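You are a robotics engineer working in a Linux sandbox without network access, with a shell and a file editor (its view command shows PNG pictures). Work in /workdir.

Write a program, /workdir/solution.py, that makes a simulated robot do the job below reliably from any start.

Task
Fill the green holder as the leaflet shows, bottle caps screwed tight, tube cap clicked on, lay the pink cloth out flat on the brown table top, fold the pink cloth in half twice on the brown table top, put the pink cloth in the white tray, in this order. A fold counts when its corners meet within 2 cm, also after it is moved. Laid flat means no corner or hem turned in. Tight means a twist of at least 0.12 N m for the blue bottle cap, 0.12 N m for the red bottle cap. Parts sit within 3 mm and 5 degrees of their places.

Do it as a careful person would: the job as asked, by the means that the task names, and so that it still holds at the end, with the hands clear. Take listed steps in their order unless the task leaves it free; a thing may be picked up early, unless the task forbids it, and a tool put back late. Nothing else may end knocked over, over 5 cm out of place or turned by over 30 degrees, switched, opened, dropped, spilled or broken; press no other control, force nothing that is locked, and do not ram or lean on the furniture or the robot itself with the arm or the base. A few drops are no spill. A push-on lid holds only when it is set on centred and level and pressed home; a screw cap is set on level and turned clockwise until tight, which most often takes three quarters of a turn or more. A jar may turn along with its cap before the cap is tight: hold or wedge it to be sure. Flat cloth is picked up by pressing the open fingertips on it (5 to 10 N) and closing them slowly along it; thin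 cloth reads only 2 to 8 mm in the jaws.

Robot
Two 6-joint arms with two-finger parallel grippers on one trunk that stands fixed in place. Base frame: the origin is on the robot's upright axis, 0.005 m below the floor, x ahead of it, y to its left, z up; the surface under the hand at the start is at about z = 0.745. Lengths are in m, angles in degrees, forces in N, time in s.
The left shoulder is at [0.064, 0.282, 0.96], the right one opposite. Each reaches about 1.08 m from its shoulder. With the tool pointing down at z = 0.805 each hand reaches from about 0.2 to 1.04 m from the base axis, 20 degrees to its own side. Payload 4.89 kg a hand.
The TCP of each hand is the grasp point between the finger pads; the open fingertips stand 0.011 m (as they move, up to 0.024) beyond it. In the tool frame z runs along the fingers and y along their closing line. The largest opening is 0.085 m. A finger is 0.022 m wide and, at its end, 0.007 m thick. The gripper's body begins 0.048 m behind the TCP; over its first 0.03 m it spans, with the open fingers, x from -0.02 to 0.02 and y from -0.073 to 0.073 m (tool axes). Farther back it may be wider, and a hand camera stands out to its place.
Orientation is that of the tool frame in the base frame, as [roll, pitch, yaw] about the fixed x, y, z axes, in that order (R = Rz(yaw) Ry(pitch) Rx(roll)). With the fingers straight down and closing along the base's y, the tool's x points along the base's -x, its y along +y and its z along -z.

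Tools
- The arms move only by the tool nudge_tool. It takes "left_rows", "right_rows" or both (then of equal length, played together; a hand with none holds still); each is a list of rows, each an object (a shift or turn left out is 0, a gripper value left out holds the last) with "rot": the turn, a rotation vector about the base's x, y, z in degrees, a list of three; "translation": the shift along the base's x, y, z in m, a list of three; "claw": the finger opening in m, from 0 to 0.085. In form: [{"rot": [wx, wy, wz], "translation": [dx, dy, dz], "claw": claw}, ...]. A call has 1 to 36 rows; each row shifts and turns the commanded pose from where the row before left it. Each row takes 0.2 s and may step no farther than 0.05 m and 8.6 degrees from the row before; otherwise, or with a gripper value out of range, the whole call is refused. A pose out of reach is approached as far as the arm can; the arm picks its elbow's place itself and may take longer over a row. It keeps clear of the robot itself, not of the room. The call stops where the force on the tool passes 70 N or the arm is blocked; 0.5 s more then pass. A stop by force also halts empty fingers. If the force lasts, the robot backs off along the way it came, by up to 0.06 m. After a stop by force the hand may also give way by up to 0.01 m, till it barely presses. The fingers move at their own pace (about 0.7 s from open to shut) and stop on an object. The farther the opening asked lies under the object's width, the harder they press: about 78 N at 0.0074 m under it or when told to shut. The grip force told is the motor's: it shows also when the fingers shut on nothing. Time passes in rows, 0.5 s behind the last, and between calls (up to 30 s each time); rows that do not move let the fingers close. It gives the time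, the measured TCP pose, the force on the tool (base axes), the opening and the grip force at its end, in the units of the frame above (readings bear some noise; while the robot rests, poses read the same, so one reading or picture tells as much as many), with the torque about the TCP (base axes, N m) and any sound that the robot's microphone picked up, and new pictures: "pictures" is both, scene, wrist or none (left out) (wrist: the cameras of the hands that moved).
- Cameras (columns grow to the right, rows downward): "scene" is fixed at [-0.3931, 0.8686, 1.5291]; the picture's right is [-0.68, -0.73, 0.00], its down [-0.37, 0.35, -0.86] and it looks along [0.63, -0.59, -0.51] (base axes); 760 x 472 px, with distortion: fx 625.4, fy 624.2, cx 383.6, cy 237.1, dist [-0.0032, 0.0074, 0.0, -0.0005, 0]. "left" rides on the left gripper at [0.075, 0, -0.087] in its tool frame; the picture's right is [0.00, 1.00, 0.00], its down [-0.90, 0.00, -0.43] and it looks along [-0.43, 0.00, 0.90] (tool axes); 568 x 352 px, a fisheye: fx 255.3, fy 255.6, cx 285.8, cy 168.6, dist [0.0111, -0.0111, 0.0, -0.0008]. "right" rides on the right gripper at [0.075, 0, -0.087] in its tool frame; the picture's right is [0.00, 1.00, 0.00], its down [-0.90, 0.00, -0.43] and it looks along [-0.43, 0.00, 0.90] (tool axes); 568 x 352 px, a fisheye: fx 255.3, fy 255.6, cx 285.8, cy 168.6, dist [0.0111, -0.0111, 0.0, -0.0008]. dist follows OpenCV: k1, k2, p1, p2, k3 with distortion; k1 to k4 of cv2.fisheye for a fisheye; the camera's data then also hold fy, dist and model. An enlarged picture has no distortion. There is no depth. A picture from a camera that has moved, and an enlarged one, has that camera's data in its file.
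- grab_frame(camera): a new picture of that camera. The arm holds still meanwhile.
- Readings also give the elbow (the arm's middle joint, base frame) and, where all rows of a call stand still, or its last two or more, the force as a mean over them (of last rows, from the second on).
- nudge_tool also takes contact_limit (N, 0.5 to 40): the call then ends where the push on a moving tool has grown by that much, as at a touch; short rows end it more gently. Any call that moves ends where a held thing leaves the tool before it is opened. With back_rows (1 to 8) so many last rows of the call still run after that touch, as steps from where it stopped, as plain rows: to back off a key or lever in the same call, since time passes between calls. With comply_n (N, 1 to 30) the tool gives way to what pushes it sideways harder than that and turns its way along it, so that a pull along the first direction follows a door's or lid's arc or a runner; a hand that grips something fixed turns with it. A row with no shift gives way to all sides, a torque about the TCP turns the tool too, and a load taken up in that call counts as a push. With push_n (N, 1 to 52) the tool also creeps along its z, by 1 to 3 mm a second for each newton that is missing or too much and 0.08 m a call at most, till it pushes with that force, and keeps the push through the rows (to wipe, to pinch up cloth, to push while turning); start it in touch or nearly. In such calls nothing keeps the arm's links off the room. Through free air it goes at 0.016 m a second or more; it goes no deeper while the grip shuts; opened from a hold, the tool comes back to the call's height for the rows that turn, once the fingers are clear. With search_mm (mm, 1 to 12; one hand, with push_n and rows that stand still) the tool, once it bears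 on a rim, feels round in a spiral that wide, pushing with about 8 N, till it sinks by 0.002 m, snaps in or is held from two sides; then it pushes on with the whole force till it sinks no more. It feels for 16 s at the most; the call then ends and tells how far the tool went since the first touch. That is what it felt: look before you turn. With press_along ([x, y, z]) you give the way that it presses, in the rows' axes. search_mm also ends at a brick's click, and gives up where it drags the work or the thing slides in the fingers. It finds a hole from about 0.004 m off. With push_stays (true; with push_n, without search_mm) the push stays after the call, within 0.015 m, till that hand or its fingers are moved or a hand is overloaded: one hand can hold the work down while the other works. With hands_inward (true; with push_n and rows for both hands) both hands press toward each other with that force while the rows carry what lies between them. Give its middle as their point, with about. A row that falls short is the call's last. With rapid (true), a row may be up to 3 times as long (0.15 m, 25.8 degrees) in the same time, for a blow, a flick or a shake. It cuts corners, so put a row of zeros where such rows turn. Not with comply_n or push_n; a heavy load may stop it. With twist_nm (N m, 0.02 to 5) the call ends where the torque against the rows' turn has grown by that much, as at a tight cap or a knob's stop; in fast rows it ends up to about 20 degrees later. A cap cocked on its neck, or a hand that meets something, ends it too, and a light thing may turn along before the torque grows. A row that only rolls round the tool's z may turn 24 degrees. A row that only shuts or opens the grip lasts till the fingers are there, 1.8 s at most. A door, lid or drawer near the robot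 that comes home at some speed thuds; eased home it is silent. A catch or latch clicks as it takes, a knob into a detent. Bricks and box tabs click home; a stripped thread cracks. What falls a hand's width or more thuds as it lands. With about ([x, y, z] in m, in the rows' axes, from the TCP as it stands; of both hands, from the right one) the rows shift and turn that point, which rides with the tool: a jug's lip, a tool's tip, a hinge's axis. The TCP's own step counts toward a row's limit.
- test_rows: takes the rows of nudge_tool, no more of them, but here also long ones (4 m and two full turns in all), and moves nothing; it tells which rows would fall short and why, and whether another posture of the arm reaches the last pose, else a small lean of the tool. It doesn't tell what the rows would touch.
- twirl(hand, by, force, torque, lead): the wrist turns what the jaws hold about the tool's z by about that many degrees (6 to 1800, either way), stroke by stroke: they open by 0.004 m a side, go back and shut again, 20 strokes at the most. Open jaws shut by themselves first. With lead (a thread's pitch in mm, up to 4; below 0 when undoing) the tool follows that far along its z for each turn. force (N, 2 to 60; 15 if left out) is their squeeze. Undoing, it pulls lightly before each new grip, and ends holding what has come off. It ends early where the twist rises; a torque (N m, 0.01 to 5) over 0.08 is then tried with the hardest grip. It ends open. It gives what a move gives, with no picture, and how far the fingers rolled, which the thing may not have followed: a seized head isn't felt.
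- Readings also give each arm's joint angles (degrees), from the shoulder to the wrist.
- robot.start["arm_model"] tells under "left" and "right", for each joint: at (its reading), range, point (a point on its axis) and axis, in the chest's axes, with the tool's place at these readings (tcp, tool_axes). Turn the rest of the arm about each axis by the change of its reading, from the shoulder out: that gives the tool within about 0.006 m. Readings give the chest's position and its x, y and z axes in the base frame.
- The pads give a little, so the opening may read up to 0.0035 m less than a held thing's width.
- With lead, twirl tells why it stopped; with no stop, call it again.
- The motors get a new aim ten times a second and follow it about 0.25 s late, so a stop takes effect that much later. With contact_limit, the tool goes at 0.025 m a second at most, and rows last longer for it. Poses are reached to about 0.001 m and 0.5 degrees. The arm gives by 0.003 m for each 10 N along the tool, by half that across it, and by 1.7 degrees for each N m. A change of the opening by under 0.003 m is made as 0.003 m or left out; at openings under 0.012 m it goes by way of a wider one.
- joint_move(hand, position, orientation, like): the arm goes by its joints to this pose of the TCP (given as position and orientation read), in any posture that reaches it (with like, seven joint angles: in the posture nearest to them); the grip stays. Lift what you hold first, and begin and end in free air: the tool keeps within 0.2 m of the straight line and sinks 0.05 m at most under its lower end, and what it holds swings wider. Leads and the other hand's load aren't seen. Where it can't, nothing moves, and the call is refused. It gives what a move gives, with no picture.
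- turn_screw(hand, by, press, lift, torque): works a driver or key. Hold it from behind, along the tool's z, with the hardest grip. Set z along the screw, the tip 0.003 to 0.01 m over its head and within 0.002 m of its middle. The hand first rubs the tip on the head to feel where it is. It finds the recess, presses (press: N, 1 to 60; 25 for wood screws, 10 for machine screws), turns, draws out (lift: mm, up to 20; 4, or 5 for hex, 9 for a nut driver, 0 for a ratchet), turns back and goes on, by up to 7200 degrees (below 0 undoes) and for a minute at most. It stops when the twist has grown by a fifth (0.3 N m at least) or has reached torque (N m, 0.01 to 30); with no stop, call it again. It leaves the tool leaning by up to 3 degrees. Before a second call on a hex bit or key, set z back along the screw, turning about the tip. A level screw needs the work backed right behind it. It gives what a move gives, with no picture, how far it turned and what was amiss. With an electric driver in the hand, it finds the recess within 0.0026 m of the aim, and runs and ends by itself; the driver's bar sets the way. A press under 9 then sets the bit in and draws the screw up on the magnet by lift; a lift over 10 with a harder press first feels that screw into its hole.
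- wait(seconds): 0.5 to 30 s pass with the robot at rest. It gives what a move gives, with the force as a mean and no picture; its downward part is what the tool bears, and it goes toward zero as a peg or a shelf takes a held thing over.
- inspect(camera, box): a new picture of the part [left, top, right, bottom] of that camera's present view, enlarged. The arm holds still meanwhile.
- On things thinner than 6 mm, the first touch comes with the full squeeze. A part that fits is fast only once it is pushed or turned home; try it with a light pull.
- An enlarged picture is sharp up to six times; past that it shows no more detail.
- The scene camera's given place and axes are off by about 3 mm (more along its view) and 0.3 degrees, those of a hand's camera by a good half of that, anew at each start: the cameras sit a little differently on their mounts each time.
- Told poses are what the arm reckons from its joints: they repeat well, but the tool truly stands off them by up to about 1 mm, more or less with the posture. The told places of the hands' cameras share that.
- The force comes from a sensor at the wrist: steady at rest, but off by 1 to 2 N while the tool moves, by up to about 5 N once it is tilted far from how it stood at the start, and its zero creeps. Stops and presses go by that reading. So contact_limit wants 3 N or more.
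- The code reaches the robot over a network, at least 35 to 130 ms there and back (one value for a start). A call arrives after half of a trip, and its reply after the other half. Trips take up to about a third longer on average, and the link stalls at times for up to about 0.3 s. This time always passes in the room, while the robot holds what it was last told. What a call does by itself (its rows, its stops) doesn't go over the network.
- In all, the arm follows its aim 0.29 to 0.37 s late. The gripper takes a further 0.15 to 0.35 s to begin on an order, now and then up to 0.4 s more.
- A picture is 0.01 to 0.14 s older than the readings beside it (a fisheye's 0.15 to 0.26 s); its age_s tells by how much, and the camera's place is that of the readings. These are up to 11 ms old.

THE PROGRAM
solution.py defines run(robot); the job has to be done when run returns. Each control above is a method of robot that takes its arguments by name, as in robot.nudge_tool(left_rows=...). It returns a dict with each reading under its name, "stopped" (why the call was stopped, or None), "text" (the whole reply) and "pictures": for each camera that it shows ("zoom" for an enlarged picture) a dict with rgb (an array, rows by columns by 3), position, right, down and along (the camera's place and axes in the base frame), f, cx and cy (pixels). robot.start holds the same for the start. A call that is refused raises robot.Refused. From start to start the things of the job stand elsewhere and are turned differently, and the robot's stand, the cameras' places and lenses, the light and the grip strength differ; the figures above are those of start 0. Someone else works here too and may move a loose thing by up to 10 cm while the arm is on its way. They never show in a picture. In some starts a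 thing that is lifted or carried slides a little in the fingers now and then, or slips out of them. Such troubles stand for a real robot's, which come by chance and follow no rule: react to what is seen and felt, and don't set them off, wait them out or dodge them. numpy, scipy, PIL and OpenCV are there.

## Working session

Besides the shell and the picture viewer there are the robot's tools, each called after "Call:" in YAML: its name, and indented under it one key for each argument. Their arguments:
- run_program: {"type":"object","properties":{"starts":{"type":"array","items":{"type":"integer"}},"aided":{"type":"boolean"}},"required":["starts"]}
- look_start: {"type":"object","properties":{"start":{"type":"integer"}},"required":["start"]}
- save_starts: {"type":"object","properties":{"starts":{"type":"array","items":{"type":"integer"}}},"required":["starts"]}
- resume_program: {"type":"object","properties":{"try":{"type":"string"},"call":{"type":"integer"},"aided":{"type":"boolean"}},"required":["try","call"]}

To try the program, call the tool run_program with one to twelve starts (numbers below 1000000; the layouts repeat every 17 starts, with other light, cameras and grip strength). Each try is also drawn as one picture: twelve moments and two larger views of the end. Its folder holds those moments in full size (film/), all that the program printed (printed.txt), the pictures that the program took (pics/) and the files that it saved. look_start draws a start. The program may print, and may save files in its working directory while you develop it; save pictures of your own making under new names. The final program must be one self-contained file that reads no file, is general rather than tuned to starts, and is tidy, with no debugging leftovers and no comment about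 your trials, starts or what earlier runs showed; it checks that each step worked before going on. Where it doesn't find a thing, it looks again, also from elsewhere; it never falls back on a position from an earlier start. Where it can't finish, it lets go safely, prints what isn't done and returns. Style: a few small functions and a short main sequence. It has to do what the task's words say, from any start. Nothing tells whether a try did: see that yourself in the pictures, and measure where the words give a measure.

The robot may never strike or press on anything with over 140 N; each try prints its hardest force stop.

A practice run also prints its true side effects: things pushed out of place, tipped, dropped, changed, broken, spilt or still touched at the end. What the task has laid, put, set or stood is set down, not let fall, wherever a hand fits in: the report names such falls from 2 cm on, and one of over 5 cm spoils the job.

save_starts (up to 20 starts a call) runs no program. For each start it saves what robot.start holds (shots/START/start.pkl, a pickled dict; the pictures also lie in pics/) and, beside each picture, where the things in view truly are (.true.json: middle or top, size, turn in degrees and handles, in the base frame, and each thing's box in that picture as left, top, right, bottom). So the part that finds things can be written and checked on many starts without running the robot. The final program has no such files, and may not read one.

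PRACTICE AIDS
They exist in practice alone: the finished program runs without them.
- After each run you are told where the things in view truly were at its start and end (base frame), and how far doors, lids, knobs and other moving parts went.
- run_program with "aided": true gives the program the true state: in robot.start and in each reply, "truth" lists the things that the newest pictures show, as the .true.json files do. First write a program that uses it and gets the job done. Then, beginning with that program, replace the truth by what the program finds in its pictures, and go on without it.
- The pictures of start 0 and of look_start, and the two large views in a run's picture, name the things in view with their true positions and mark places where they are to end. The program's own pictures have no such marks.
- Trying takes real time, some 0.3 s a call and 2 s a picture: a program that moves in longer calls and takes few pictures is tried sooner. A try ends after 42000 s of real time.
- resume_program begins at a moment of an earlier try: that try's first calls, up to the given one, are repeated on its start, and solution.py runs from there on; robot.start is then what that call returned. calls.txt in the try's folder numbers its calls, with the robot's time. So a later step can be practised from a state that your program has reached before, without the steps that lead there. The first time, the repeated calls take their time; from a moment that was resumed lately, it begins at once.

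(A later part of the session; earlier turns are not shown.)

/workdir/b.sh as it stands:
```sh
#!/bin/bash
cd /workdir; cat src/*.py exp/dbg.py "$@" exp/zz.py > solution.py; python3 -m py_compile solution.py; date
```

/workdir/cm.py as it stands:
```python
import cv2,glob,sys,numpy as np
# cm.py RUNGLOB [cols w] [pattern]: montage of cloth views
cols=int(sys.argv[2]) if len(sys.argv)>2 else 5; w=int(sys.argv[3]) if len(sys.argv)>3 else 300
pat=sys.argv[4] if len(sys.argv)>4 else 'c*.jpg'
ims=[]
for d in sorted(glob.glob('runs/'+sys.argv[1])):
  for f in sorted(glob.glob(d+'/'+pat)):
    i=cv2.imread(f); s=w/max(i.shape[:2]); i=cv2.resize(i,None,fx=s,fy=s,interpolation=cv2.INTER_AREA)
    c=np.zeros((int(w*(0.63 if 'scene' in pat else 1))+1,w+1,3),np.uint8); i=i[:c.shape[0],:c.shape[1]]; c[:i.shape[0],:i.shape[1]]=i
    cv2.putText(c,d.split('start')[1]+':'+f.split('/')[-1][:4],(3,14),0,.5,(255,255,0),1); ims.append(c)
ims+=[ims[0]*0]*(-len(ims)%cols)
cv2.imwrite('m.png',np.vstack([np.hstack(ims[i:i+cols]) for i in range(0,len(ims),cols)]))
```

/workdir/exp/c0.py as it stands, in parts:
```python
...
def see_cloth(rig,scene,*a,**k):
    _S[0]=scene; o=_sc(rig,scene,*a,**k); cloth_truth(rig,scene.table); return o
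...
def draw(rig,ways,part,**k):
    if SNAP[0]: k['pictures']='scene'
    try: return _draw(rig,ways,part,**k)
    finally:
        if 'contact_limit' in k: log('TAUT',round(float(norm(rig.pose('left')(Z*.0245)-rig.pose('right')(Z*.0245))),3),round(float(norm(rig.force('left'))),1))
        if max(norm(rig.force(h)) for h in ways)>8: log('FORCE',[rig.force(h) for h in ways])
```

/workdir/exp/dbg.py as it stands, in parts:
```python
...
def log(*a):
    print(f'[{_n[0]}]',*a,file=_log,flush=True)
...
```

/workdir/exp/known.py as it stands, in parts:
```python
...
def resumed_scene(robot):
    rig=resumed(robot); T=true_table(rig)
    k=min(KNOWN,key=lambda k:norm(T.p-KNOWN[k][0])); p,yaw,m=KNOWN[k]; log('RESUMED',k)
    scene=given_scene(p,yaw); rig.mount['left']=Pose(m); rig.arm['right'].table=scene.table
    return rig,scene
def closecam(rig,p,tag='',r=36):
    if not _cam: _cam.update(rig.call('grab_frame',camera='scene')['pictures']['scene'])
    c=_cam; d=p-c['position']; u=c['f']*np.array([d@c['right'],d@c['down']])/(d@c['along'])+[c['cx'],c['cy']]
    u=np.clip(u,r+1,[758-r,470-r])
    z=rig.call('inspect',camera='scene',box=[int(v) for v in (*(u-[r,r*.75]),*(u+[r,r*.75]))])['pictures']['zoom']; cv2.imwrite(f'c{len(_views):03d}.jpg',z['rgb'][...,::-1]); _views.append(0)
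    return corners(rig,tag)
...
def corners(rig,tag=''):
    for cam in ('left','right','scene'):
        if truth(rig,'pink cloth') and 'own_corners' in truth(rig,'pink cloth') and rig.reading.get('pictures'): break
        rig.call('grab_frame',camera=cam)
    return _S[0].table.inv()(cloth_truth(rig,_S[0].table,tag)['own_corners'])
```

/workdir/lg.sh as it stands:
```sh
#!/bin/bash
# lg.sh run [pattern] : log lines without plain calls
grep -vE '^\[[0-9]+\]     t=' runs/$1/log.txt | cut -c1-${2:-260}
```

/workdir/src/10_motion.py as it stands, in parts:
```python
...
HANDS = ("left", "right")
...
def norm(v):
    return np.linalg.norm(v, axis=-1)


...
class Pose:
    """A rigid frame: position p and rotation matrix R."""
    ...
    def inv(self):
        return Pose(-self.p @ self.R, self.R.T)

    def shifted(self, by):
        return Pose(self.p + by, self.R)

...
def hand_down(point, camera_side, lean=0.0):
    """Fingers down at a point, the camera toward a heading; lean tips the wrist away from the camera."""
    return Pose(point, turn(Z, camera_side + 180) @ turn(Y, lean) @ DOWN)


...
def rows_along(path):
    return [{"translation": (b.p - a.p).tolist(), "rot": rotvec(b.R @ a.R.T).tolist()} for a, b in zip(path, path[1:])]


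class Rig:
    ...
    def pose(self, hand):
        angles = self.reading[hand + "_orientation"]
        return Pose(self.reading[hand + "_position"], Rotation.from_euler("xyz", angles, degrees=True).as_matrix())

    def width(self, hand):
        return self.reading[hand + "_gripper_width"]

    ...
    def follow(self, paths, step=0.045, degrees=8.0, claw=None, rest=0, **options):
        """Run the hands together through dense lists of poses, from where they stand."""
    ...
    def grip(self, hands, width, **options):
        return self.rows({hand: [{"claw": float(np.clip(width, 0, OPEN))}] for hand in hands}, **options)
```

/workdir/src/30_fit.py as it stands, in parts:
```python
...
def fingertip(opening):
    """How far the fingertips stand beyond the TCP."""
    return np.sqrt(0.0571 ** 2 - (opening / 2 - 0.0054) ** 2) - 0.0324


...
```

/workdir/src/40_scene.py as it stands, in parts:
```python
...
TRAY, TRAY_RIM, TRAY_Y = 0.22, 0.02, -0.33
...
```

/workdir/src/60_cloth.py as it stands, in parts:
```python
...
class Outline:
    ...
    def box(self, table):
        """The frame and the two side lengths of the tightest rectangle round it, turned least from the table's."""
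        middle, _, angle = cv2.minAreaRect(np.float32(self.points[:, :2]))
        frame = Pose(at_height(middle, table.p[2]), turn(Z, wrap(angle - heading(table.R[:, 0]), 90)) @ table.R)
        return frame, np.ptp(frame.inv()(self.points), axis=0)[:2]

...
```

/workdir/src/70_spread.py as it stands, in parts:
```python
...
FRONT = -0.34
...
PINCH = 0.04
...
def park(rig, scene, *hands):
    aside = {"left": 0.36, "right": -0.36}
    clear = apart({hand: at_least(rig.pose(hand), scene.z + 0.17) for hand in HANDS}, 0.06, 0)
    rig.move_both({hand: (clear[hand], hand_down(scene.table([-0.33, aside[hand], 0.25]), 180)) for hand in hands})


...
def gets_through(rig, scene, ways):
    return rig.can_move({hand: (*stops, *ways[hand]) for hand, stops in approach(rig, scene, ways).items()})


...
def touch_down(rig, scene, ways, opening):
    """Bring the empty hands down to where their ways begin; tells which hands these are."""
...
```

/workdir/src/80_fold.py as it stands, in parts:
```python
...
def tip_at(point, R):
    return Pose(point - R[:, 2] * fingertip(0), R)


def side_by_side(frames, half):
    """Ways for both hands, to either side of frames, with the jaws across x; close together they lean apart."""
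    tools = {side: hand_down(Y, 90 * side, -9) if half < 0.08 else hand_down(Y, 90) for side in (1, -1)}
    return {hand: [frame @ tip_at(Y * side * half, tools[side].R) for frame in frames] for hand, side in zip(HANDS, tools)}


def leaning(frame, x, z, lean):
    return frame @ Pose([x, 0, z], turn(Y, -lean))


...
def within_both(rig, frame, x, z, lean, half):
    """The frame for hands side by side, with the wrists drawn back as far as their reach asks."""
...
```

View /workdir/m.png

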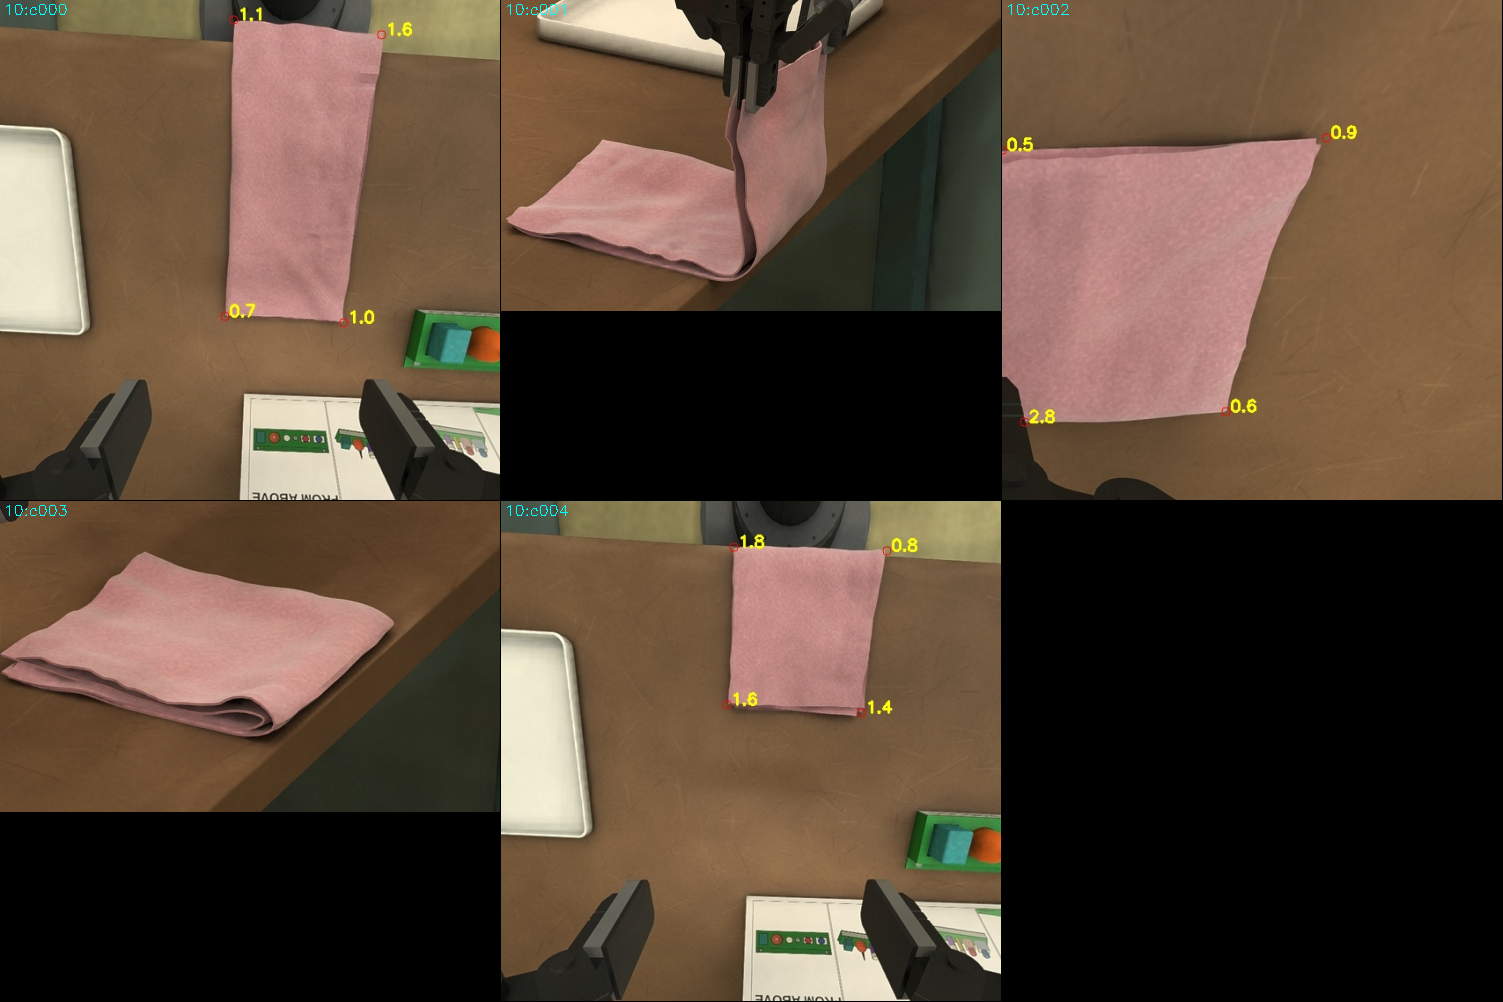

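```bash
cd /workdir; tail -3 runs/067_start10/calls.txt; cat > exp/i1.py <<'E'
_z0=[]
def rel(rig,tag):
    c=corners(rig)
    if not _z0: _z0.append(np.argsort(c[:,2]))
    d=((c-c.mean(0))*1000)[_z0[0]]; log('REL',tag,d.round().astype(int).tolist(),'max',round(1000*norm(c[:,None]-c).max())); return c
def jaw(frame,w):
    return frame@Pose([-w/2,0,fingertip(w)-fingertip(0)])
def take_at_edge(rig,scene,edge,half,onward,cam=lambda *a:0):
    for lean in (45,40,35,30):
        pin=leaning(edge,.007,.004,lean)
        ways=side_by_side([jaw(pin,PINCH)]+onward,half)
        if gets_through(rig,scene,ways): break
    log('LEAN',lean)
    touch_down(rig,scene,ways,PINCH); cam('pinned')
    ws=np.linspace(PINCH,.013,7)
    close=side_by_side([jaw(pin,w).shifted(Z*up) for w,up in zip([*ws,.004],[0]*6+[.002,.006])],half)
    rows={h:[{}]+rows_along(close[h])+[{} for _ in range(4)] for h in HANDS}
    for h in HANDS:
        for r,w in zip(rows[h],[*ws[1:],0]): r['claw']=float(w)
    rig.rows(rows); log('W',[(rig.width(h),rig.reading[h+'_grip_force']) for h in HANDS]); cam('shut')
    return ways
def run(robot):
    rig,scene=resumed_scene(robot); T=scene.table
    frame,sides=see_cloth(rig,scene).box(T); rel(rig,'start')
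    edge=frame@Pose(X*(FRONT-T.inv()(frame.p)[0])); half=.055
    cam=lambda tag,r=30: (closecam(rig,(rig.pose('left').p+rig.pose('right').p)/2-Z*r/1500,tag,r),rel(rig,tag))
    end=T@Pose([-.15-.05,-.315,.004])
    lay=[within_both(rig,end,*p,half) for p in ((.145,.17,12),(.145,.145,12),(0.125, 0.115, 16), (0.03, 0.027, 32), (0, 0.014, 32))]
    ways=take_at_edge(rig,scene,edge,half,[leaning(edge,.02,.05,35),leaning(edge,.08,.12,20),leaning(edge,.11,.17,12)]+lay,cam)
    draw(rig,ways,slice(1,4),step=.02,degrees=6,claw=0); cam('hang',60)
    draw(rig,ways,slice(4,5),step=.02,degrees=6,rest=2); cam('over',60)
    draw(rig,ways,slice(5,None),step=.015); cam('laid',45)
    rig.grip(HANDS,0.016)
    rig.follow({hand: [rig.pose(hand).shifted(end.R @ v) for v in ((-.022,0,.006),(-.026,0,.08))] for hand in HANDS}, step=0.015)
    closecam(rig,end([.06,0,0]),'',40)
    park(rig, scene, *HANDS)
    o=see_cloth(rig,scene,'right',y=TRAY_Y); rel(rig,'end'); log('BOX',T.inv()(o.box(T)[0].p),o.box(T)[1])
E
./b.sh exp/k0.py exp/c0.py exp/h1.py exp/res.py exp/known.py exp/i1.py
```

```text
266 683.2 s nudge_tool
267 686.1 s nudge_tool
268 686.2 s inspect
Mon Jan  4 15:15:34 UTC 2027
```

Call:
resume_program:
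  try: "runs/067_start10"
  call: 268
  aided: true

```text
start 10: the program ran to its end; ended at 721 s after 23 calls; force stops 0; side effects: none; picture: runs/068_start10/film.png
truly, at the start (base frame, m): cleaner dropper bottle middle [0.646, 0.278, 0.777], turned -122.0 degrees; anti-static dropper bottle middle [0.571, 0.332, 0.777], turned -171.0 degrees; yellow dusting brush middle [0.522, 0.293, 0.744], turned 90.0 degrees; purple swab tube middle [0.527, 0.206, 0.773], turned 81.0 degrees; orange dust blower middle [0.648, -0.017, 0.783], turned -34.0 degrees; teal polishing block middle [0.588, 0.444, 0.763], turned 143.0 degrees; blue bottle cap middle [0.576, 0.174, 0.748], turned -175.0 degrees; red bottle cap middle [0.555, 0.037, 0.748], turned -148.0 degrees; white tube cap middle [0.656, 0.124, 0.745], turned 1.0 degrees; pink cloth middle [0.658, -0.137, 0.753], its own corners [[0.667, -0.08, 0.738], [0.727, -0.158, 0.738], [0.715, -0.253, 0.738], [0.602, -0.123, 0.742]], 29% lying open; brown table top top [0.774, -0.081, 0.737], turned -93.0 degrees; tray top [0.607, -0.403, 0.741], turned -93.0 degrees; white tray middle [0.607, -0.403, 0.747], turned -93.0 degrees; wiping kit leaflet middle [0.914, 0.103, 0.869], turned -92.0 degrees
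truly, at the end (base frame, m): cleaner dropper bottle middle [0.734, 0.335, 0.781], turned -91.0 degrees; anti-static dropper bottle middle [0.732, 0.289, 0.781], turned -92.0 degrees; yellow dusting brush middle [0.73, 0.255, 0.798], turned 103.0 degrees; purple swab tube middle [0.729, 0.225, 0.777], turned 21.0 degrees; orange dust blower middle [0.727, 0.183, 0.787], turned -68.0 degrees; teal polishing block middle [0.724, 0.136, 0.767], turned 87.0 degrees; blue bottle cap middle [0.734, 0.335, 0.815], turned -70.0 degrees; red bottle cap middle [0.732, 0.289, 0.815], turned -32.0 degrees; white tube cap middle [0.729, 0.225, 0.811], turned -61.0 degrees; pink cloth middle [0.622, -0.388, 0.746], its own corners [[0.695, -0.324, 0.748], [0.703, -0.328, 0.748], [0.698, -0.324, 0.743], [0.692, -0.322, 0.742]], 25% lying open; brown table top top [0.774, -0.081, 0.737], turned -93.0 degrees; tray top [0.607, -0.403, 0.741], turned -93.0 degrees; white tray middle [0.607, -0.403, 0.747], turned -93.0 degrees
```

```bash
cd /workdir && ./lg.sh 068_start10 | grep -v CLOTH; python3 cm.py '068*' 4 420
```

```text
[0] RESUMED 10
[2] OUTLINE v 0 area 0.259 edges [] [([-0.352, 0.103], 88, 2.6, [151, 147]), ([-0.202, 0.101], 89, 5.2, [149, 154]), ([-0.201, -0.054], 95, 2.8, [148, 143]), ([-0.347, -0.051], 100, 1.6, [142, 150])]
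[2] REL start [[-4, 5, -4], [1, 3, -3], [6, -4, 3], [-3, -4, 4]] max 15
[3] NOGO left hand would fall short: row 10 (row 10: the arm would meet the robot's body; short by 0.01 m and 0.0 degrees; another posture of the arm reaches the last pose) right hand would fall short: row 10 
[4] LEAN 40
[8] REL pinned [[-4, 5, -3], [1, 3, -2], [6, -4, 3], [-3, -4, 3]] max 15
[9] W [(0.0023, 55.3), (0.0023, 54.8)]
[10] REL shut [[-3, 5, -2], [0, 3, -2], [6, -6, 2], [-3, -2, 2]] max 14
[12] REL hang [[-2, 2, -5], [-4, 4, 2], [4, -6, -6], [2, 0, 8]] max 15
[14] REL over [[-1, 3, -5], [-4, 4, 2], [3, -6, -5], [2, 0, 9]] max 15
[16] REL laid [[1, 0, -3], [-5, 2, -4], [6, -3, 4], [-3, 1, 3]] max 14
[22] OUTLINE v 7 area 0.254 edges [] [([-0.21, -0.24], 85, 1.4, [148, 155]), ([-0.06, -0.394], 91, 1.3, [143, 147]), ([-0.21, -0.39], 93, 2.0, [148, 149]), ([-0.053, -0.248], 99, 2.2, [157, 144])]
[22] REL end [[1, 1, -2], [-5, 2, -3], [6, -3, 3], [-2, 0, 3]] max 14
[22] BOX [-0.1332 -0.3166  0.    ] [0.1576 0.153 ]
```

View /workdir/m.png

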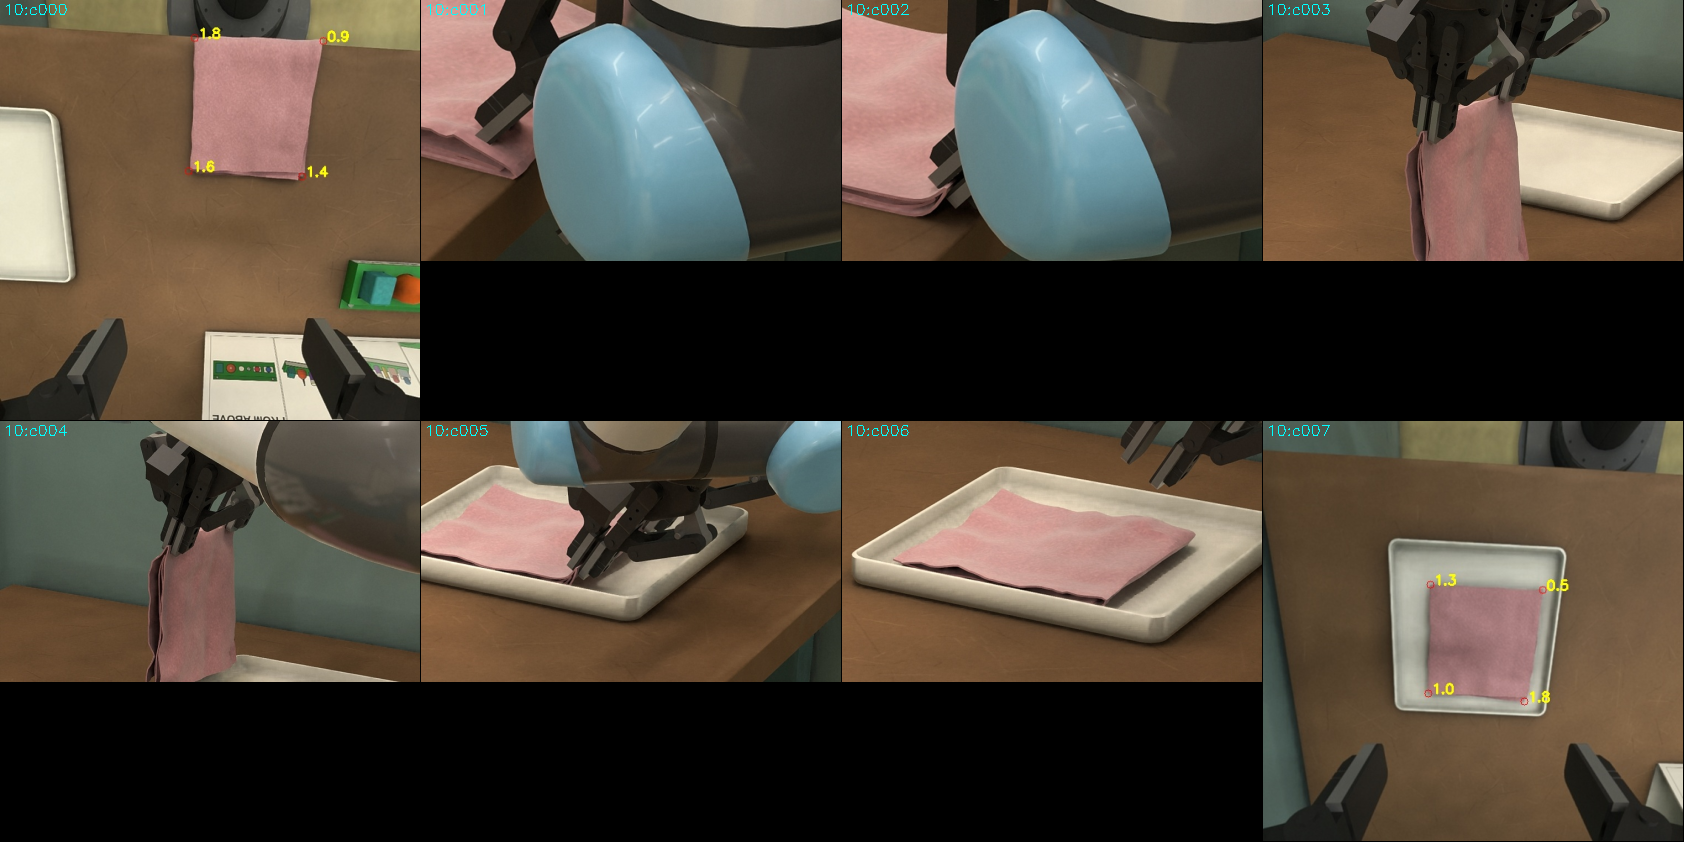

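```bash
cd /workdir; sed -e 's/HANDS/HH/g' -e 's/side_by_side/sbs/g' -e "s/(rig.pose('left').p+rig.pose('right').p)\/2/rig.pose('right').p/" -e "s/rel(rig,'start')/rel(rig,'start'); park(rig,scene,'left')/" exp/i1.py > exp/i2.py; cat >> exp/i2.py <<'E'
HH=('right',)
def sbs(frames,half): return {'right':[f@tip_at(0*Z,hand_down(Y,-90).R) for f in frames]}
E
./b.sh exp/k0.py exp/c0.py exp/h1.py exp/res.py exp/known.py exp/i2.py
```

```text
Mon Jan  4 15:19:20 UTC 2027
```

Call:
resume_program:
  try: "runs/067_start10"
  call: 268
  aided: true

```text
start 10: the program ran to its end; ended at 723 s after 23 calls; force stops 0; side effects: none; picture: runs/069_start10/film.png
truly, at the start (base frame, m): cleaner dropper bottle middle [0.646, 0.278, 0.777], turned -122.0 degrees; anti-static dropper bottle middle [0.571, 0.332, 0.777], turned -171.0 degrees; yellow dusting brush middle [0.522, 0.293, 0.744], turned 90.0 degrees; purple swab tube middle [0.527, 0.206, 0.773], turned 81.0 degrees; orange dust blower middle [0.648, -0.017, 0.783], turned -34.0 degrees; teal polishing block middle [0.588, 0.444, 0.763], turned 143.0 degrees; blue bottle cap middle [0.576, 0.174, 0.748], turned -175.0 degrees; red bottle cap middle [0.555, 0.037, 0.748], turned -148.0 degrees; white tube cap middle [0.656, 0.124, 0.745], turned 1.0 degrees; pink cloth middle [0.658, -0.137, 0.753], its own corners [[0.667, -0.08, 0.738], [0.727, -0.158, 0.738], [0.715, -0.253, 0.738], [0.602, -0.123, 0.742]], 29% lying open; brown table top top [0.774, -0.081, 0.737], turned -93.0 degrees; tray top [0.607, -0.403, 0.741], turned -93.0 degrees; white tray middle [0.607, -0.403, 0.747], turned -93.0 degrees; wiping kit leaflet middle [0.914, 0.103, 0.869], turned -92.0 degrees
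truly, at the end (base frame, m): cleaner dropper bottle middle [0.734, 0.335, 0.781], turned -91.0 degrees; anti-static dropper bottle middle [0.732, 0.289, 0.781], turned -92.0 degrees; yellow dusting brush middle [0.73, 0.255, 0.798], turned 103.0 degrees; purple swab tube middle [0.729, 0.225, 0.777], turned 21.0 degrees; orange dust blower middle [0.727, 0.183, 0.787], turned -68.0 degrees; teal polishing block middle [0.724, 0.136, 0.767], turned 87.0 degrees; blue bottle cap middle [0.734, 0.335, 0.815], turned -70.0 degrees; red bottle cap middle [0.732, 0.289, 0.815], turned -32.0 degrees; white tube cap middle [0.729, 0.225, 0.811], turned -61.0 degrees; pink cloth middle [0.619, -0.393, 0.752], its own corners [[0.68, -0.318, 0.744], [0.691, -0.326, 0.746], [0.689, -0.341, 0.742], [0.65, -0.342, 0.746]], 24% lying open; brown table top top [0.774, -0.081, 0.737], turned -93.0 degrees; tray top [0.607, -0.403, 0.741], turned -93.0 degrees; white tray middle [0.607, -0.403, 0.747], turned -93.0 degrees
```

```bash
cd /workdir && ./lg.sh 069_start10 | grep -v CLOTH; python3 cm.py '069*' 4 420
```

```text
[0] RESUMED 10
[2] OUTLINE v 0 area 0.259 edges [] [([-0.352, 0.102], 89, 2.3, [151, 147]), ([-0.202, 0.1], 89, 5.0, [150, 154]), ([-0.202, -0.054], 96, 2.7, [149, 142]), ([-0.347, -0.051], 101, 1.4, [141, 152])]
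[2] REL start [[-4, 5, -4], [1, 3, -3], [6, -4, 3], [-3, -4, 4]] max 15
[4] LEAN 45
[8] REL pinned [[-3, 5, -3], [1, 3, -2], [6, -5, 3], [-3, -3, 3]] max 15
[9] W [(0.0027, 54.4)]
[10] REL shut [[-4, 6, -2], [1, 2, -2], [5, -5, 1], [-3, -3, 2]] max 15
[12] REL hang [[0, 4, -3], [-16, 4, 4], [11, -7, -6], [6, -1, 6]] max 31
[14] REL over [[-1, 5, -3], [-16, 4, 1], [12, -7, -4], [5, -2, 7]] max 30
[16] REL laid [[12, -8, -3], [-27, -11, 3], [12, 7, 2], [2, 13, -1]] max 43
[22] OUTLINE v 7 area 0.233 edges [] [([-0.058, -0.383], 91, 2.2, [134, 149]), ([-0.209, -0.389], 96, 1.8, [149, 148]), ([-0.19, -0.24], 103, 3.3, [148, 89]), ([-0.081, -0.237], 120, 1.0, [29, 23])]
[22] REL end [[12, -9, -3], [-27, -12, 2], [13, 6, 2], [2, 14, -1]] max 44
[22] BOX [-0.1348 -0.3142  0.    ] [0.1537 0.1499]
```

View /workdir/m.png

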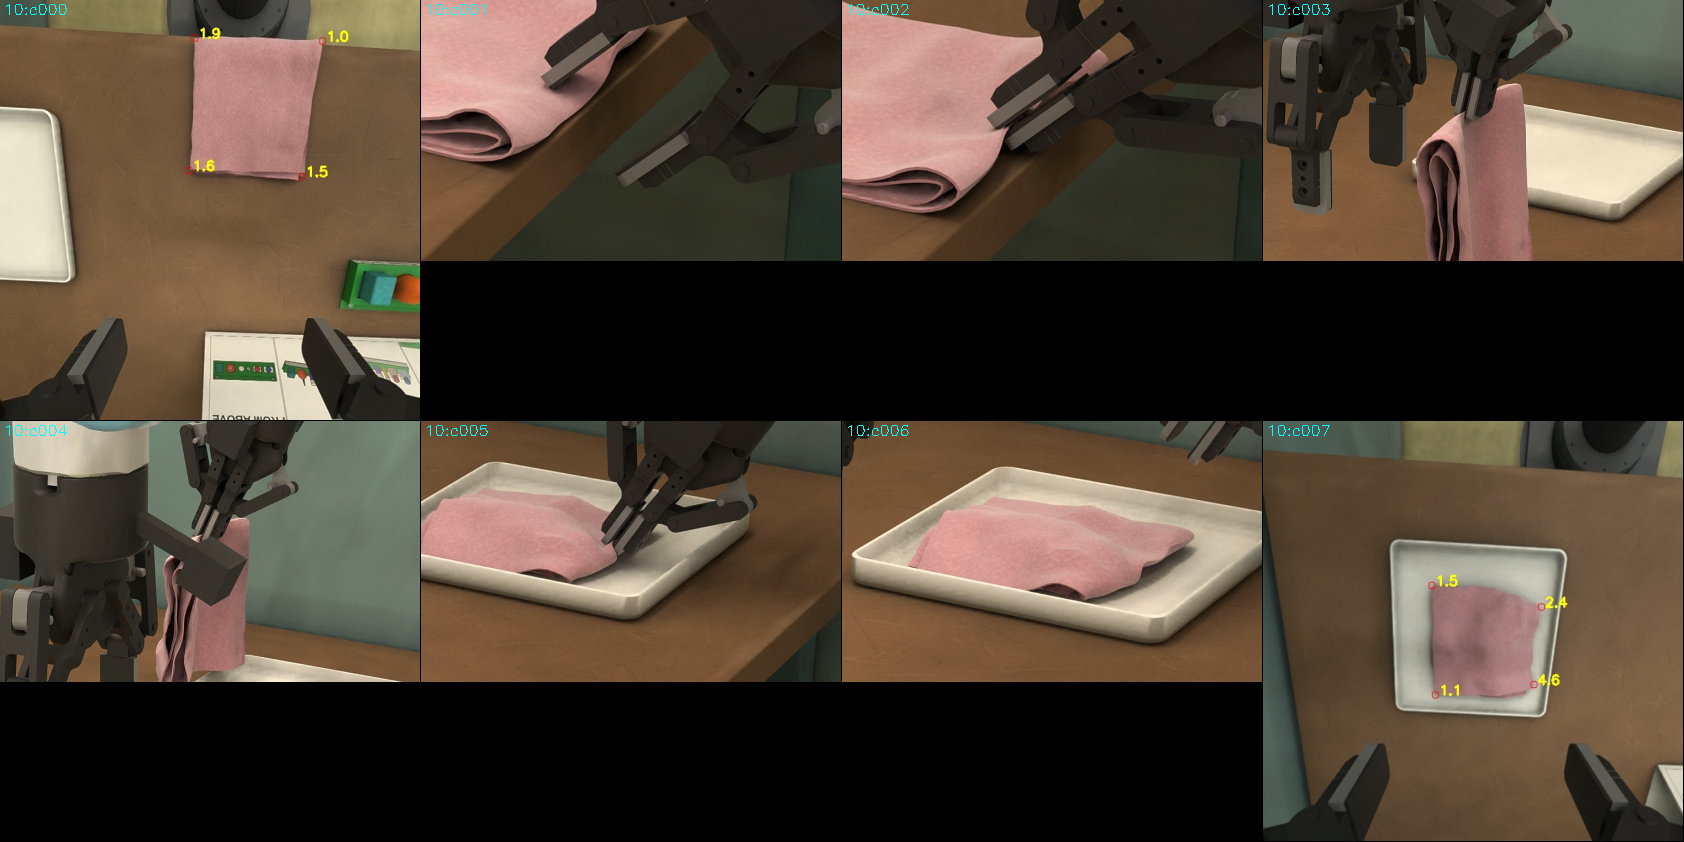

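```bash
cd /workdir; sed -n 150,256p src/40_scene.py; awk -F'[][]' '$2>=345 && $2<=400' runs/063_start102/log.txt | cut -c1-230 | head -70
```

```text
def fit_holder(view, pose, freedom, hidden=0, reach=0.005):
    green = view.mask("green")
    top = green & (view.light > np.percentile(view.light[green], 75) - 0.4) if green.any() else green
    rims = holder_rims()
    rims = rims[view.holds(view.pixels(pose(rims[:, 0])))]
    return fit(view, top, lambda _: rims, pose, freedom, view.hidden | hidden, reach)


def find_holder(view, height):
    """The holder's pose, from the green patch that its rims fit best; None if there is none."""
    found = []
    for patch in outlines(view.mask("green"), 800)[:3]:
        middle, sides, angle = cv2.minAreaRect(np.float32(view.on_plane(patch, height)[:, :2]))
        for yaw in np.array([0, 180]) + angle + 90 * (sides[0] > sides[1]):
            guess = Pose(at_height(middle, height), turn(Z, yaw))
            found.append(fit_holder(view, guess, (0.01, 0.01, 0.015, 0, 0, 3), reach=0.012))
    pose, share = max(found, key=lambda each: each[1], default=(None, 0))
    return pose if share > 0.55 else None


class Scene:
    """What is known of the table: its frame, the holder, the things and the cloth."""

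    def __init__(self, holder):
        self.holder, self.table = holder, holder @ TABLE_FROM_HOLDER
        self.z, self.tray = self.table.p[2], self.table @ Pose([-0.15, TRAY_Y, 0])
        self.things, self.cloth = make_things(), np.empty((0, 3))

    def known(self, but=None):
        return [thing for thing in self.things.values() if thing.pose and thing is not but]

    def covered(self, view, things):
        return shadow(view, Pose(), [thing.pose(solid(body)) for thing in things for body in thing.bodies])

    def top(self, view, beyond=0.0):
        """The pixels that show the table in front of the leaflet, and so much of the bench beyond its left end."""
        return shadow(view, self.table, [np.array([(x, y, 0) for x in (-0.338, LEAFLET_FROM) for y in (-0.21, 0.588 + beyond)])])

    def bare(self, view):
        """The same without the holder and what it holds."""
        taken = shadow(view, self.holder, [solid(HOLDER)]) | self.covered(view, [t for t in self.known() if t.home])
        return self.top(view) & ~taken

    def patches(self, view, mask, thinnest=3):
        """The hulls of those patches of a mask that are large enough for a thing."""
        mask = cv2.morphologyEx(mask, cv2.MORPH_OPEN, np.ones((thinnest, thinnest), np.uint8))
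        return [cv2.convexHull(np.float32(patch)) for patch in outlines(mask, (0.012 * view.f / (view.camera.p[2] - self.z)) ** 2)]

    def strays(self, view, thing):
        """Patches of a thing's colours that no other thing accounts for, as far as it may have rolled."""
        alike = self.covered(view, [other for other in self.known(but=thing) if set(other.colours) & set(thing.colours)])
        free = self.top(view, 0.2 * thing.round) & ~cv2.dilate(alike | view.hidden, np.ones((7, 7), np.uint8))
        return self.patches(view, thing.mask(view) & free, 7)

    def guesses(self, view, thing):
        """Resting poses that might explain a patch of the thing's colours."""
        for hull in self.patches(view, thing.mask(view) & self.bare(view)):
            spot = view.on_plane(middle_of(hull), self.z)[0]
            for rests in thing.rests():
                laid = sorted((thing.laid_over(view, hull, rest.shifted(spot)) for rest in rests), key=lambda g: -g[1])
                yield from (pose for pose, overlap in laid[:3] if overlap > 0.5)

    def update(self, view):
        """Give each loose thing the place that a view, or else an earlier one, bears out best."""
        loose, sightings = [thing for thing in self.things.values() if not thing.home], []
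        for thing in loose:
            guesses, thing.trust = list(self.guesses(view, thing)), thing.trust * 0.8
            if thing.pose and view.holds(view.pixels(thing.pose(thing.corners)), 8).all():
                guesses, thing.trust = guesses + [thing.pose], 0.0
                if thing.shows(view, thing.pose, view.mask("brown")) > 0.5:
                    thing.pose = None
            sightings += [(*thing.sighting(view, guess), thing) for guess in guesses]
        for pose, trust, thing in sorted(sightings, key=lambda sighting: -sighting[1]):
            middle = pose(Z * thing.height / 2)
            rivals = [thing] + [other for other in loose if other.pose and norm((other.middle - middle)[:2]) < 0.019]
            if trust > max(0.6, *(rival.trust for rival in rivals)):
                for rival in rivals:
                    rival.pose, rival.trust = None, 0.0
                thing.pose, thing.trust = pose, trust
        self.note_cloth(view)

    def note_cloth(self, view):
        pink = cv2.erode(np.uint8(view.mask("pink")) & self.bare(view), np.ones((7, 7), np.uint8))
        points = view.on_plane(np.argwhere(pink[::5, ::5])[:, ::-1] * 5, self.z + 0.01)
        self.cloth = np.r_[self.cloth[~view.holds(view.pixels(self.cloth))], points]

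    def clearance(self, points, but=None):
        """How near points come to the leaflet, the tray's rim, the holder and the things; the cloth may be brushed."""
        low = points[points[:, 2] < self.z + 0.15]
        x, y, z = self.table.inv()(points).T
        gaps = [np.maximum.reduce([LEAFLET_FROM + 0.4 * z - x, -0.12 - y, z - 0.28]).min()]
        x, y, z = abs(self.tray.inv()(points)).T
        gaps.append(np.maximum(abs(np.maximum(x, y) - TRAY / 2) - 0.004, z - TRAY_RIM).min())
        for pose, bodies in [(self.holder, [HOLDER])] + [(each.pose, each.bodies) for each in self.known(but)]:
            near = pose.inv()(low[norm(low - pose.p) < 0.16])
            gaps += [distance_to(body, near).min() for body in bodies if len(near)]
        lowest = low[low[:, 2] < self.z + 0.025]
        if len(lowest) and len(self.cloth):
            gaps.append(0.002 + KDTree(self.cloth[:, :2]).query(lowest[:, :2])[0].min() / 2)
        return min(gaps)


def middle_of(polygon):
    moments = cv2.moments(polygon)
    return np.array([moments["m10"], moments["m01"]]) / max(moments["m00"], 1e-9)
[345]     t=892.7 w=1656 nudge  r:[0.666, -0.107, 1.0273] [179.9, -8.5, -179.9] F[1.0, 0.2, -0.2] T[0.0, 0.12, -0.01] w0.0853 g0.0 
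[346] OUTLINE v 47 area 0.25 edges [] [([-0.064, -0.049], 90, 2.4, [144, 148]), ([-0.21, 0.101], 90, 4.3, [150, 147]), ([-0.213, -0.048], 96, 1.3, [147, 145]), ([-0.062, 0.098], 94, 2.6, [146, 143])]
[346] CLOTH  [[-0.068, 0.094, 0.002], [-0.069, 0.095, 0.005], [-0.067, 0.096, 0.01], [-0.072, 0.095, 0.01]] 0.26 0.76
[346] STEP prescoop 0 [0.1546 0.1509] 0.25
[347]     t=895.4 w=1658 nudge  r:[0.6273, -0.156, 0.7931] [131.7, 0.0, -176.3] F[1.1, -0.2, 1.3] T[-0.13, 0.1, 0.06] w0.0403 g0.0 
[348]     t=897.4 w=1660 nudge {'contact_limit': 3} r:[0.6273, -0.156, 0.7794] [131.9, 0.0, -176.3] F[1.4, 0.3, 1.2] T[0.04, 0.16, 0.1] w0.0403 g0.0 ["stopped in row 7 (right hand): the force on the tool changed by as much as was 
[349]     t=899.9 w=1667 nudge  r:[0.6235, -0.1065, 0.7798] [131.9, 0.0, -176.3] F[1.9, -0.5, 0.3] T[0.0, 0.18, 0.15] w0.0403 g0.1 
[350]     t=903.6 w=1686 nudge  r:[0.6235, -0.1066, 0.7798] [131.9, 0.0, -176.4] F[1.6, -0.6, 0.4] T[0.02, 0.17, 0.11] w0.0077 g28.2 
[351]     t=909.6 w=1725 nudge  r:[0.6476, -0.4476, 0.7983] [162.0, 0.0, -174.9] F[1.3, 1.5, -0.2] T[-0.15, 0.21, 0.01] w0.0077 g27.1 
[351] SCOOPW 0.0077 27.1
[352]     t=910.9 w=1731 nudge  r:[0.6478, -0.4477, 0.7982] [162.0, 0.0, -174.9] F[1.3, 1.4, -0.3] T[-0.15, 0.2, 0.03] w0.0304 g0.1 
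[353]     t=913.0 w=1733 nudge  r:[0.6483, -0.4539, 0.8671] [162.0, 0.0, -174.9] F[0.5, 0.9, -0.4] T[-0.09, 0.08, -0.01] w0.0304 g0.0 
[354]     t=914.7 w=1735 nudge  r:[0.6927, -0.416, 1.0274] [-179.8, -8.6, -179.8] F[0.2, 0.1, -0.3] T[0.02, 0.02, -0.01] w0.0853 g0.0 
[355] OUTLINE v 48 area 0.243 edges [] [([-0.1, -0.195], 74, 0.7, [137, 44]), ([-0.225, -0.247], 114, 0.8, [117, 135]), ([-0.072, -0.25], 125, 1.3, [21, 122])]
[355] CLOTH  [[-0.106, -0.206, 0.036], [-0.084, -0.242, 0.01], [-0.078, -0.247, 0.012], [-0.083, -0.251, 0.014]] 0.24 0.789
[355] STEP tray 0 [0.1535 0.1805] 0.243
[355] PRINT Trying again: the corners of the folded cloth do not meet
[356]     t=916.5 w=1737 nudge  l:[0.4023, 0.2567, 0.9945] [-179.6, 0.1, 179.9] F[0.0, 0.0, -0.2] T[-0.03, 0.01, -0.02] w0.04 g0.1 
[357]     t=917.9 w=1738 nudge  l:[0.4018, 0.2562, 0.9942] [179.8, 0.0, 179.9] F[0.1, 0.0, -0.1] T[-0.01, 0.02, -0.01] w0.04 g0.0 
[358]     t=919.5 w=1739 nudge  r:[0.6926, -0.4161, 1.0272] [-179.9, -8.6, -179.8] F[0.3, 0.5, -0.2] T[-0.05, 0.02, -0.01] w0.04 g0.0 
[359]     t=921.7 w=1740 nudge  r:[0.4641, -0.461, 0.9932] [179.8, 0.3, 179.6] F[0.8, 0.5, -0.3] T[-0.03, 0.12, -0.01] w0.04 g0.1 
[359] >> spread_cloth
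[360]     t=923.0 w=1741 nudge  r:[0.465, -0.4614, 0.9942] [-179.6, -0.4, -179.9] F[0.5, 0.5, 0.0] T[-0.04, 0.04, -0.01] w0.04 g0.0 
[361]     t=925.9 w=1743 nudge  l:[0.6651, -0.1068, 1.0267] [-180.0, -8.5, -179.8] F[0.0, 0.2, 0.5] T[-0.03, 0.0, -0.01] w0.0853 g0.0 
[362] OUTLINE v 49 area 0.149 edges [] [([-0.073, -0.352], 81, 0.6, [96, 156]), ([-0.228, -0.252], 104, 2.1, [50, 129]), ([-0.223, -0.302], 115, 1.0, [155, 49]), ([-0.104, -0.232], 127, 0.5, [126, 41])]
[363]     t=927.7 w=1745 nudge  l:[0.6431, -0.0853, 1.1511] [-176.8, -5.3, 179.4] F[0.6, -0.1, 0.0] T[0.02, 0.09, -0.02] w0.0853 g0.1 
[364] OUTLINE v 50 area 0.247 edges [] [([-0.226, -0.251], 108, 2.2, [134, 124]), ([-0.105, -0.23], 123, 0.5, [123, 40]), ([-0.174, -0.403], 121, 1.9, [33, 162])]
[364] CLOTH  [[-0.106, -0.206, 0.036], [-0.084, -0.242, 0.01], [-0.078, -0.247, 0.012], [-0.083, -0.251, 0.014]] 0.24 0.789
[364] >> shake_out
[365]     t=930.8 w=1748 nudge  l:[0.402, 0.2563, 0.9934] [-179.7, 0.2, -180.0] F[0.5, 0.1, -0.1] T[-0.02, 0.05, -0.01] w0.0853 g0.1 
[367]     t=933.0 w=1750 nudge  r:[0.5871, -0.3574, 0.8015] [179.9, 0.0, 153.9] F[0.6, 0.5, 0.9] T[-0.06, 0.08, -0.01] w0.04 g0.1 
[368]     t=935.3 w=1759 nudge {'contact_limit': 8} r:[0.5885, -0.3574, 0.7758] [179.9, 0.0, 153.9] F[0.1, -0.1, 2.9] T[0.05, 0.05, 0.0] w0.04 g0.2 ["stopped in row 7 (right hand): the force on the tool changed by as much as was a
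[369]     t=943.6 w=1819 nudge {'push_n': 7} r:[0.5888, -0.3576, 0.7771] [-179.8, -0.1, 154.0] F[-0.9, 0.0, 7.3] T[0.0, 0.04, -0.02] w0.0031 g13.1 
[370]     t=944.7 w=1826 nudge  r:[0.5882, -0.3576, 0.79] [-179.8, -0.1, 154.0] F[0.4, 0.2, -0.8] T[0.0, 0.03, -0.03] w0.0028 g10.4 
[370] PINCH [('right', 0.0028, 10.4, 0.9, 18, 0)]
[371]     t=949.2 w=1849 nudge  r:[0.546, -0.0219, 1.2084] [179.6, 0.1, -85.1] F[0.3, 0.7, 0.2] T[-0.06, 0.02, -0.01] w0.0028 g10.7 
[372]     t=951.3 w=1859 nudge {'rapid': True} r:[0.5467, -0.0227, 1.2086] [179.6, 0.1, -85.2] F[0.8, 0.5, -0.2] T[-0.05, 0.09, -0.03] w0.0028 g10.1 
[373]     t=956.0 w=1881 nudge  r:[0.6125, -0.4384, 0.8085] [-179.8, 0.1, -85.1] F[0.0, 0.3, 0.1] T[0.01, 0.01, -0.01] w0.0028 g10.3 
[374]     t=959.1 w=1896 nudge  l:[0.6657, -0.1078, 1.0267] [179.9, -8.5, -179.8] F[-0.1, 0.1, 0.4] T[-0.01, -0.02, -0.02] w0.0853 g0.0 
[375] OUTLINE v 51 area 0.149 edges [] [([-0.255, -0.243], 77, 2.7, [22, 91]), ([-0.079, -0.315], 104, 1.9, [131, 32]), ([-0.262, -0.287], 71, 3.7, [163, 21]), ([-0.104, -0.339], 119, 0.4, [32, 162]), ([-0.15, -0.207], 127, 0.6, [
[375] CLOTH  [[-0.258, -0.289, 0.035], [-0.253, -0.241, 0.007], [-0.255, -0.282, 0.028], [-0.237, -0.287, 0.014]] 0.24 0.798
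[375] >> lay_out
[375] PINCH []
[375] PRINT Trying again: the hands cannot get at the cloth
[376]     t=960.8 w=1905 nudge  l:[0.6659, -0.108, 1.0266] [-180.0, -8.5, -179.8] F[-0.1, -0.1, 0.8] T[0.02, -0.01, -0.01] w0.0397 g0.0 
[377]     t=963.7 w=1921 nudge  l:[0.4018, 0.2564, 0.9931] [-179.8, 0.1, 179.7] F[0.7, 0.0, 0.0] T[0.0, 0.09, -0.03] w0.0397 g0.0 
[378]     t=966.2 w=1936 nudge  r:[0.5944, -0.2293, 0.7838] [-179.8, -0.1, -85.1] F[0.7, 0.3, 0.5] T[-0.02, 0.07, -0.03] w0.0028 g10.3 
[379]     t=967.5 w=1941 nudge  r:[0.5936, -0.2293, 0.7834] [-179.8, -0.1, -85.1] F[0.3, 0.9, 0.4] T[-0.11, 0.05, 0.0] w0.0409 g0.0 
[380]     t=971.4 w=1947 nudge  r:[0.4648, -0.4607, 0.9944] [179.9, 0.0, -180.0] F[0.2, 0.8, -0.3] T[-0.1, 0.02, -0.02] w0.0409 g0.1 
[381]     t=972.7 w=1948 nudge  r:[0.465, -0.4607, 0.9942] [-179.8, -0.1, -179.9] F[0.5, 0.2, 0.0] T[-0.01, 0.04, -0.02] w0.0409 g0.0 
[382]     t=975.8 w=1950 nudge  l:[0.6655, -0.1067, 1.0266] [-179.9, -8.3, -179.9] F[0.5, 0.3, 0.2] T[-0.04, 0.06, 0.0] w0.0853 g0.1 
[383] OUTLINE v 52 area 0.245 edges [] [([-0.282, -0.277], 82, 0.7, [188, 50]), ([-0.27, -0.217], 116, 1.1, [21, 105])]
[384]     t=977.5 w=1952 nudge  l:[0.6425, -0.0846, 1.1514] [-177.0, -5.1, 179.8] F[-0.2, -0.1, -0.3] T[0.01, -0.02, -0.03] w0.0853 g0.1 
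[385] OUTLINE v 53 area 0.236 edges [] [([-0.279, -0.274], 78, 3.1, [179, 44]), ([-0.268, -0.214], 126, 0.8, [21, 104])]
[385] CLOTH  [[-0.272, -0.254, 0.031], [-0.247, -0.244, 0.006], [-0.265, -0.21, 0.016], [-0.243, -0.189, 0.004]] 0.22 0.787
[385] >> shake_out
[386]     t=981.4 w=1955 nudge  l:[0.4038, 0.2569, 0.9947] [-179.7, -0.3, 179.9] F[0.1, 0.0, -0.2] T[-0.02, 0.0, -0.02] w0.0853 g0.0 
[388]     t=983.9 w=1958 nudge  r:[0.5615, -0.3135, 0.8] [-179.9, -40.1, 175.7] F[1.2, 0.2, 0.7] T[0.05, 0.03, 0.06] w0.0409 g0.0 
[389]     t=986.0 w=1968 nudge {'contact_limit': 8} r:[0.5608, -0.3138, 0.7756] [-179.8, -39.9, 175.6] F[1.1, 0.1, 2.6] T[0.08, 0.08, 0.0] w0.0409 g0.0 ["stopped in row 6 (right hand): the force on the tool changed by as much as w
[390]     t=989.9 w=1994 nudge {'push_n': 7} r:[0.5599, -0.3141, 0.7758] [-179.6, -39.6, 175.5] F[0.3, -0.3, 6.6] T[0.07, -0.03, -0.02] w0.0084 g35.4 
[391]     t=991.0 w=2001 nudge  r:[0.5591, -0.3141, 0.7885] [-179.9, -39.7, 175.6] F[1.1, -0.3, -1.8] T[0.19, 0.1, -0.02] w0.0077 g32.9 
[391] PINCH [('right', 0.0077, 32.9, 2.1, 1, 40)]
[392]     t=995.3 w=2036 nudge  r:[0.5466, -0.0221, 1.209] [-179.9, -0.8, -85.0] F[-0.2, 0.4, -2.8] T[-0.29, 0.23, 0.0] w0.0081 g33.8 
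[393]     t=997.4 w=2049 nudge {'rapid': True} r:[0.5476, -0.0221, 1.2102] [-179.5, -0.1, -85.1] F[0.3, 0.5, 0.3] T[-0.07, 0.02, -0.04] w0.004 g15.6 ['heard: thud, thud']
[394]     t=1002.2 w=2069 nudge  r:[0.6139, -0.4378, 0.807] [179.5, 0.1, -84.9] F[-0.1, 0.7, 0.0] T[-0.04, -0.02, -0.01] w0.004 g15.9 ['heard: thud, thud']
[395]     t=1005.1 w=2081 nudge  l:[0.6653, -0.1071, 1.0265] [180.0, -8.5, -179.9] F[0.0, 0.5, 0.3] T[-0.07, -0.02, -0.01] w0.0853 g0.0 
[396] OUTLINE v 54 area 0.148 edges [] [([-0.286, -0.281], 80, 0.4, [153, 44]), ([-0.139, -0.217], 86, 5.0, [30, 62]), ([-0.14, -0.33], 115, 0.4, [74, 153])]
[396] CLOTH  [[-0.16, -0.38, 0.023], [-0.16, -0.311, 0.003], [-0.187, -0.38, 0.048], [-0.232, -0.291, 0.006]] 0.19 0.82
[396] >> lay_out
[396] PINCH []
```

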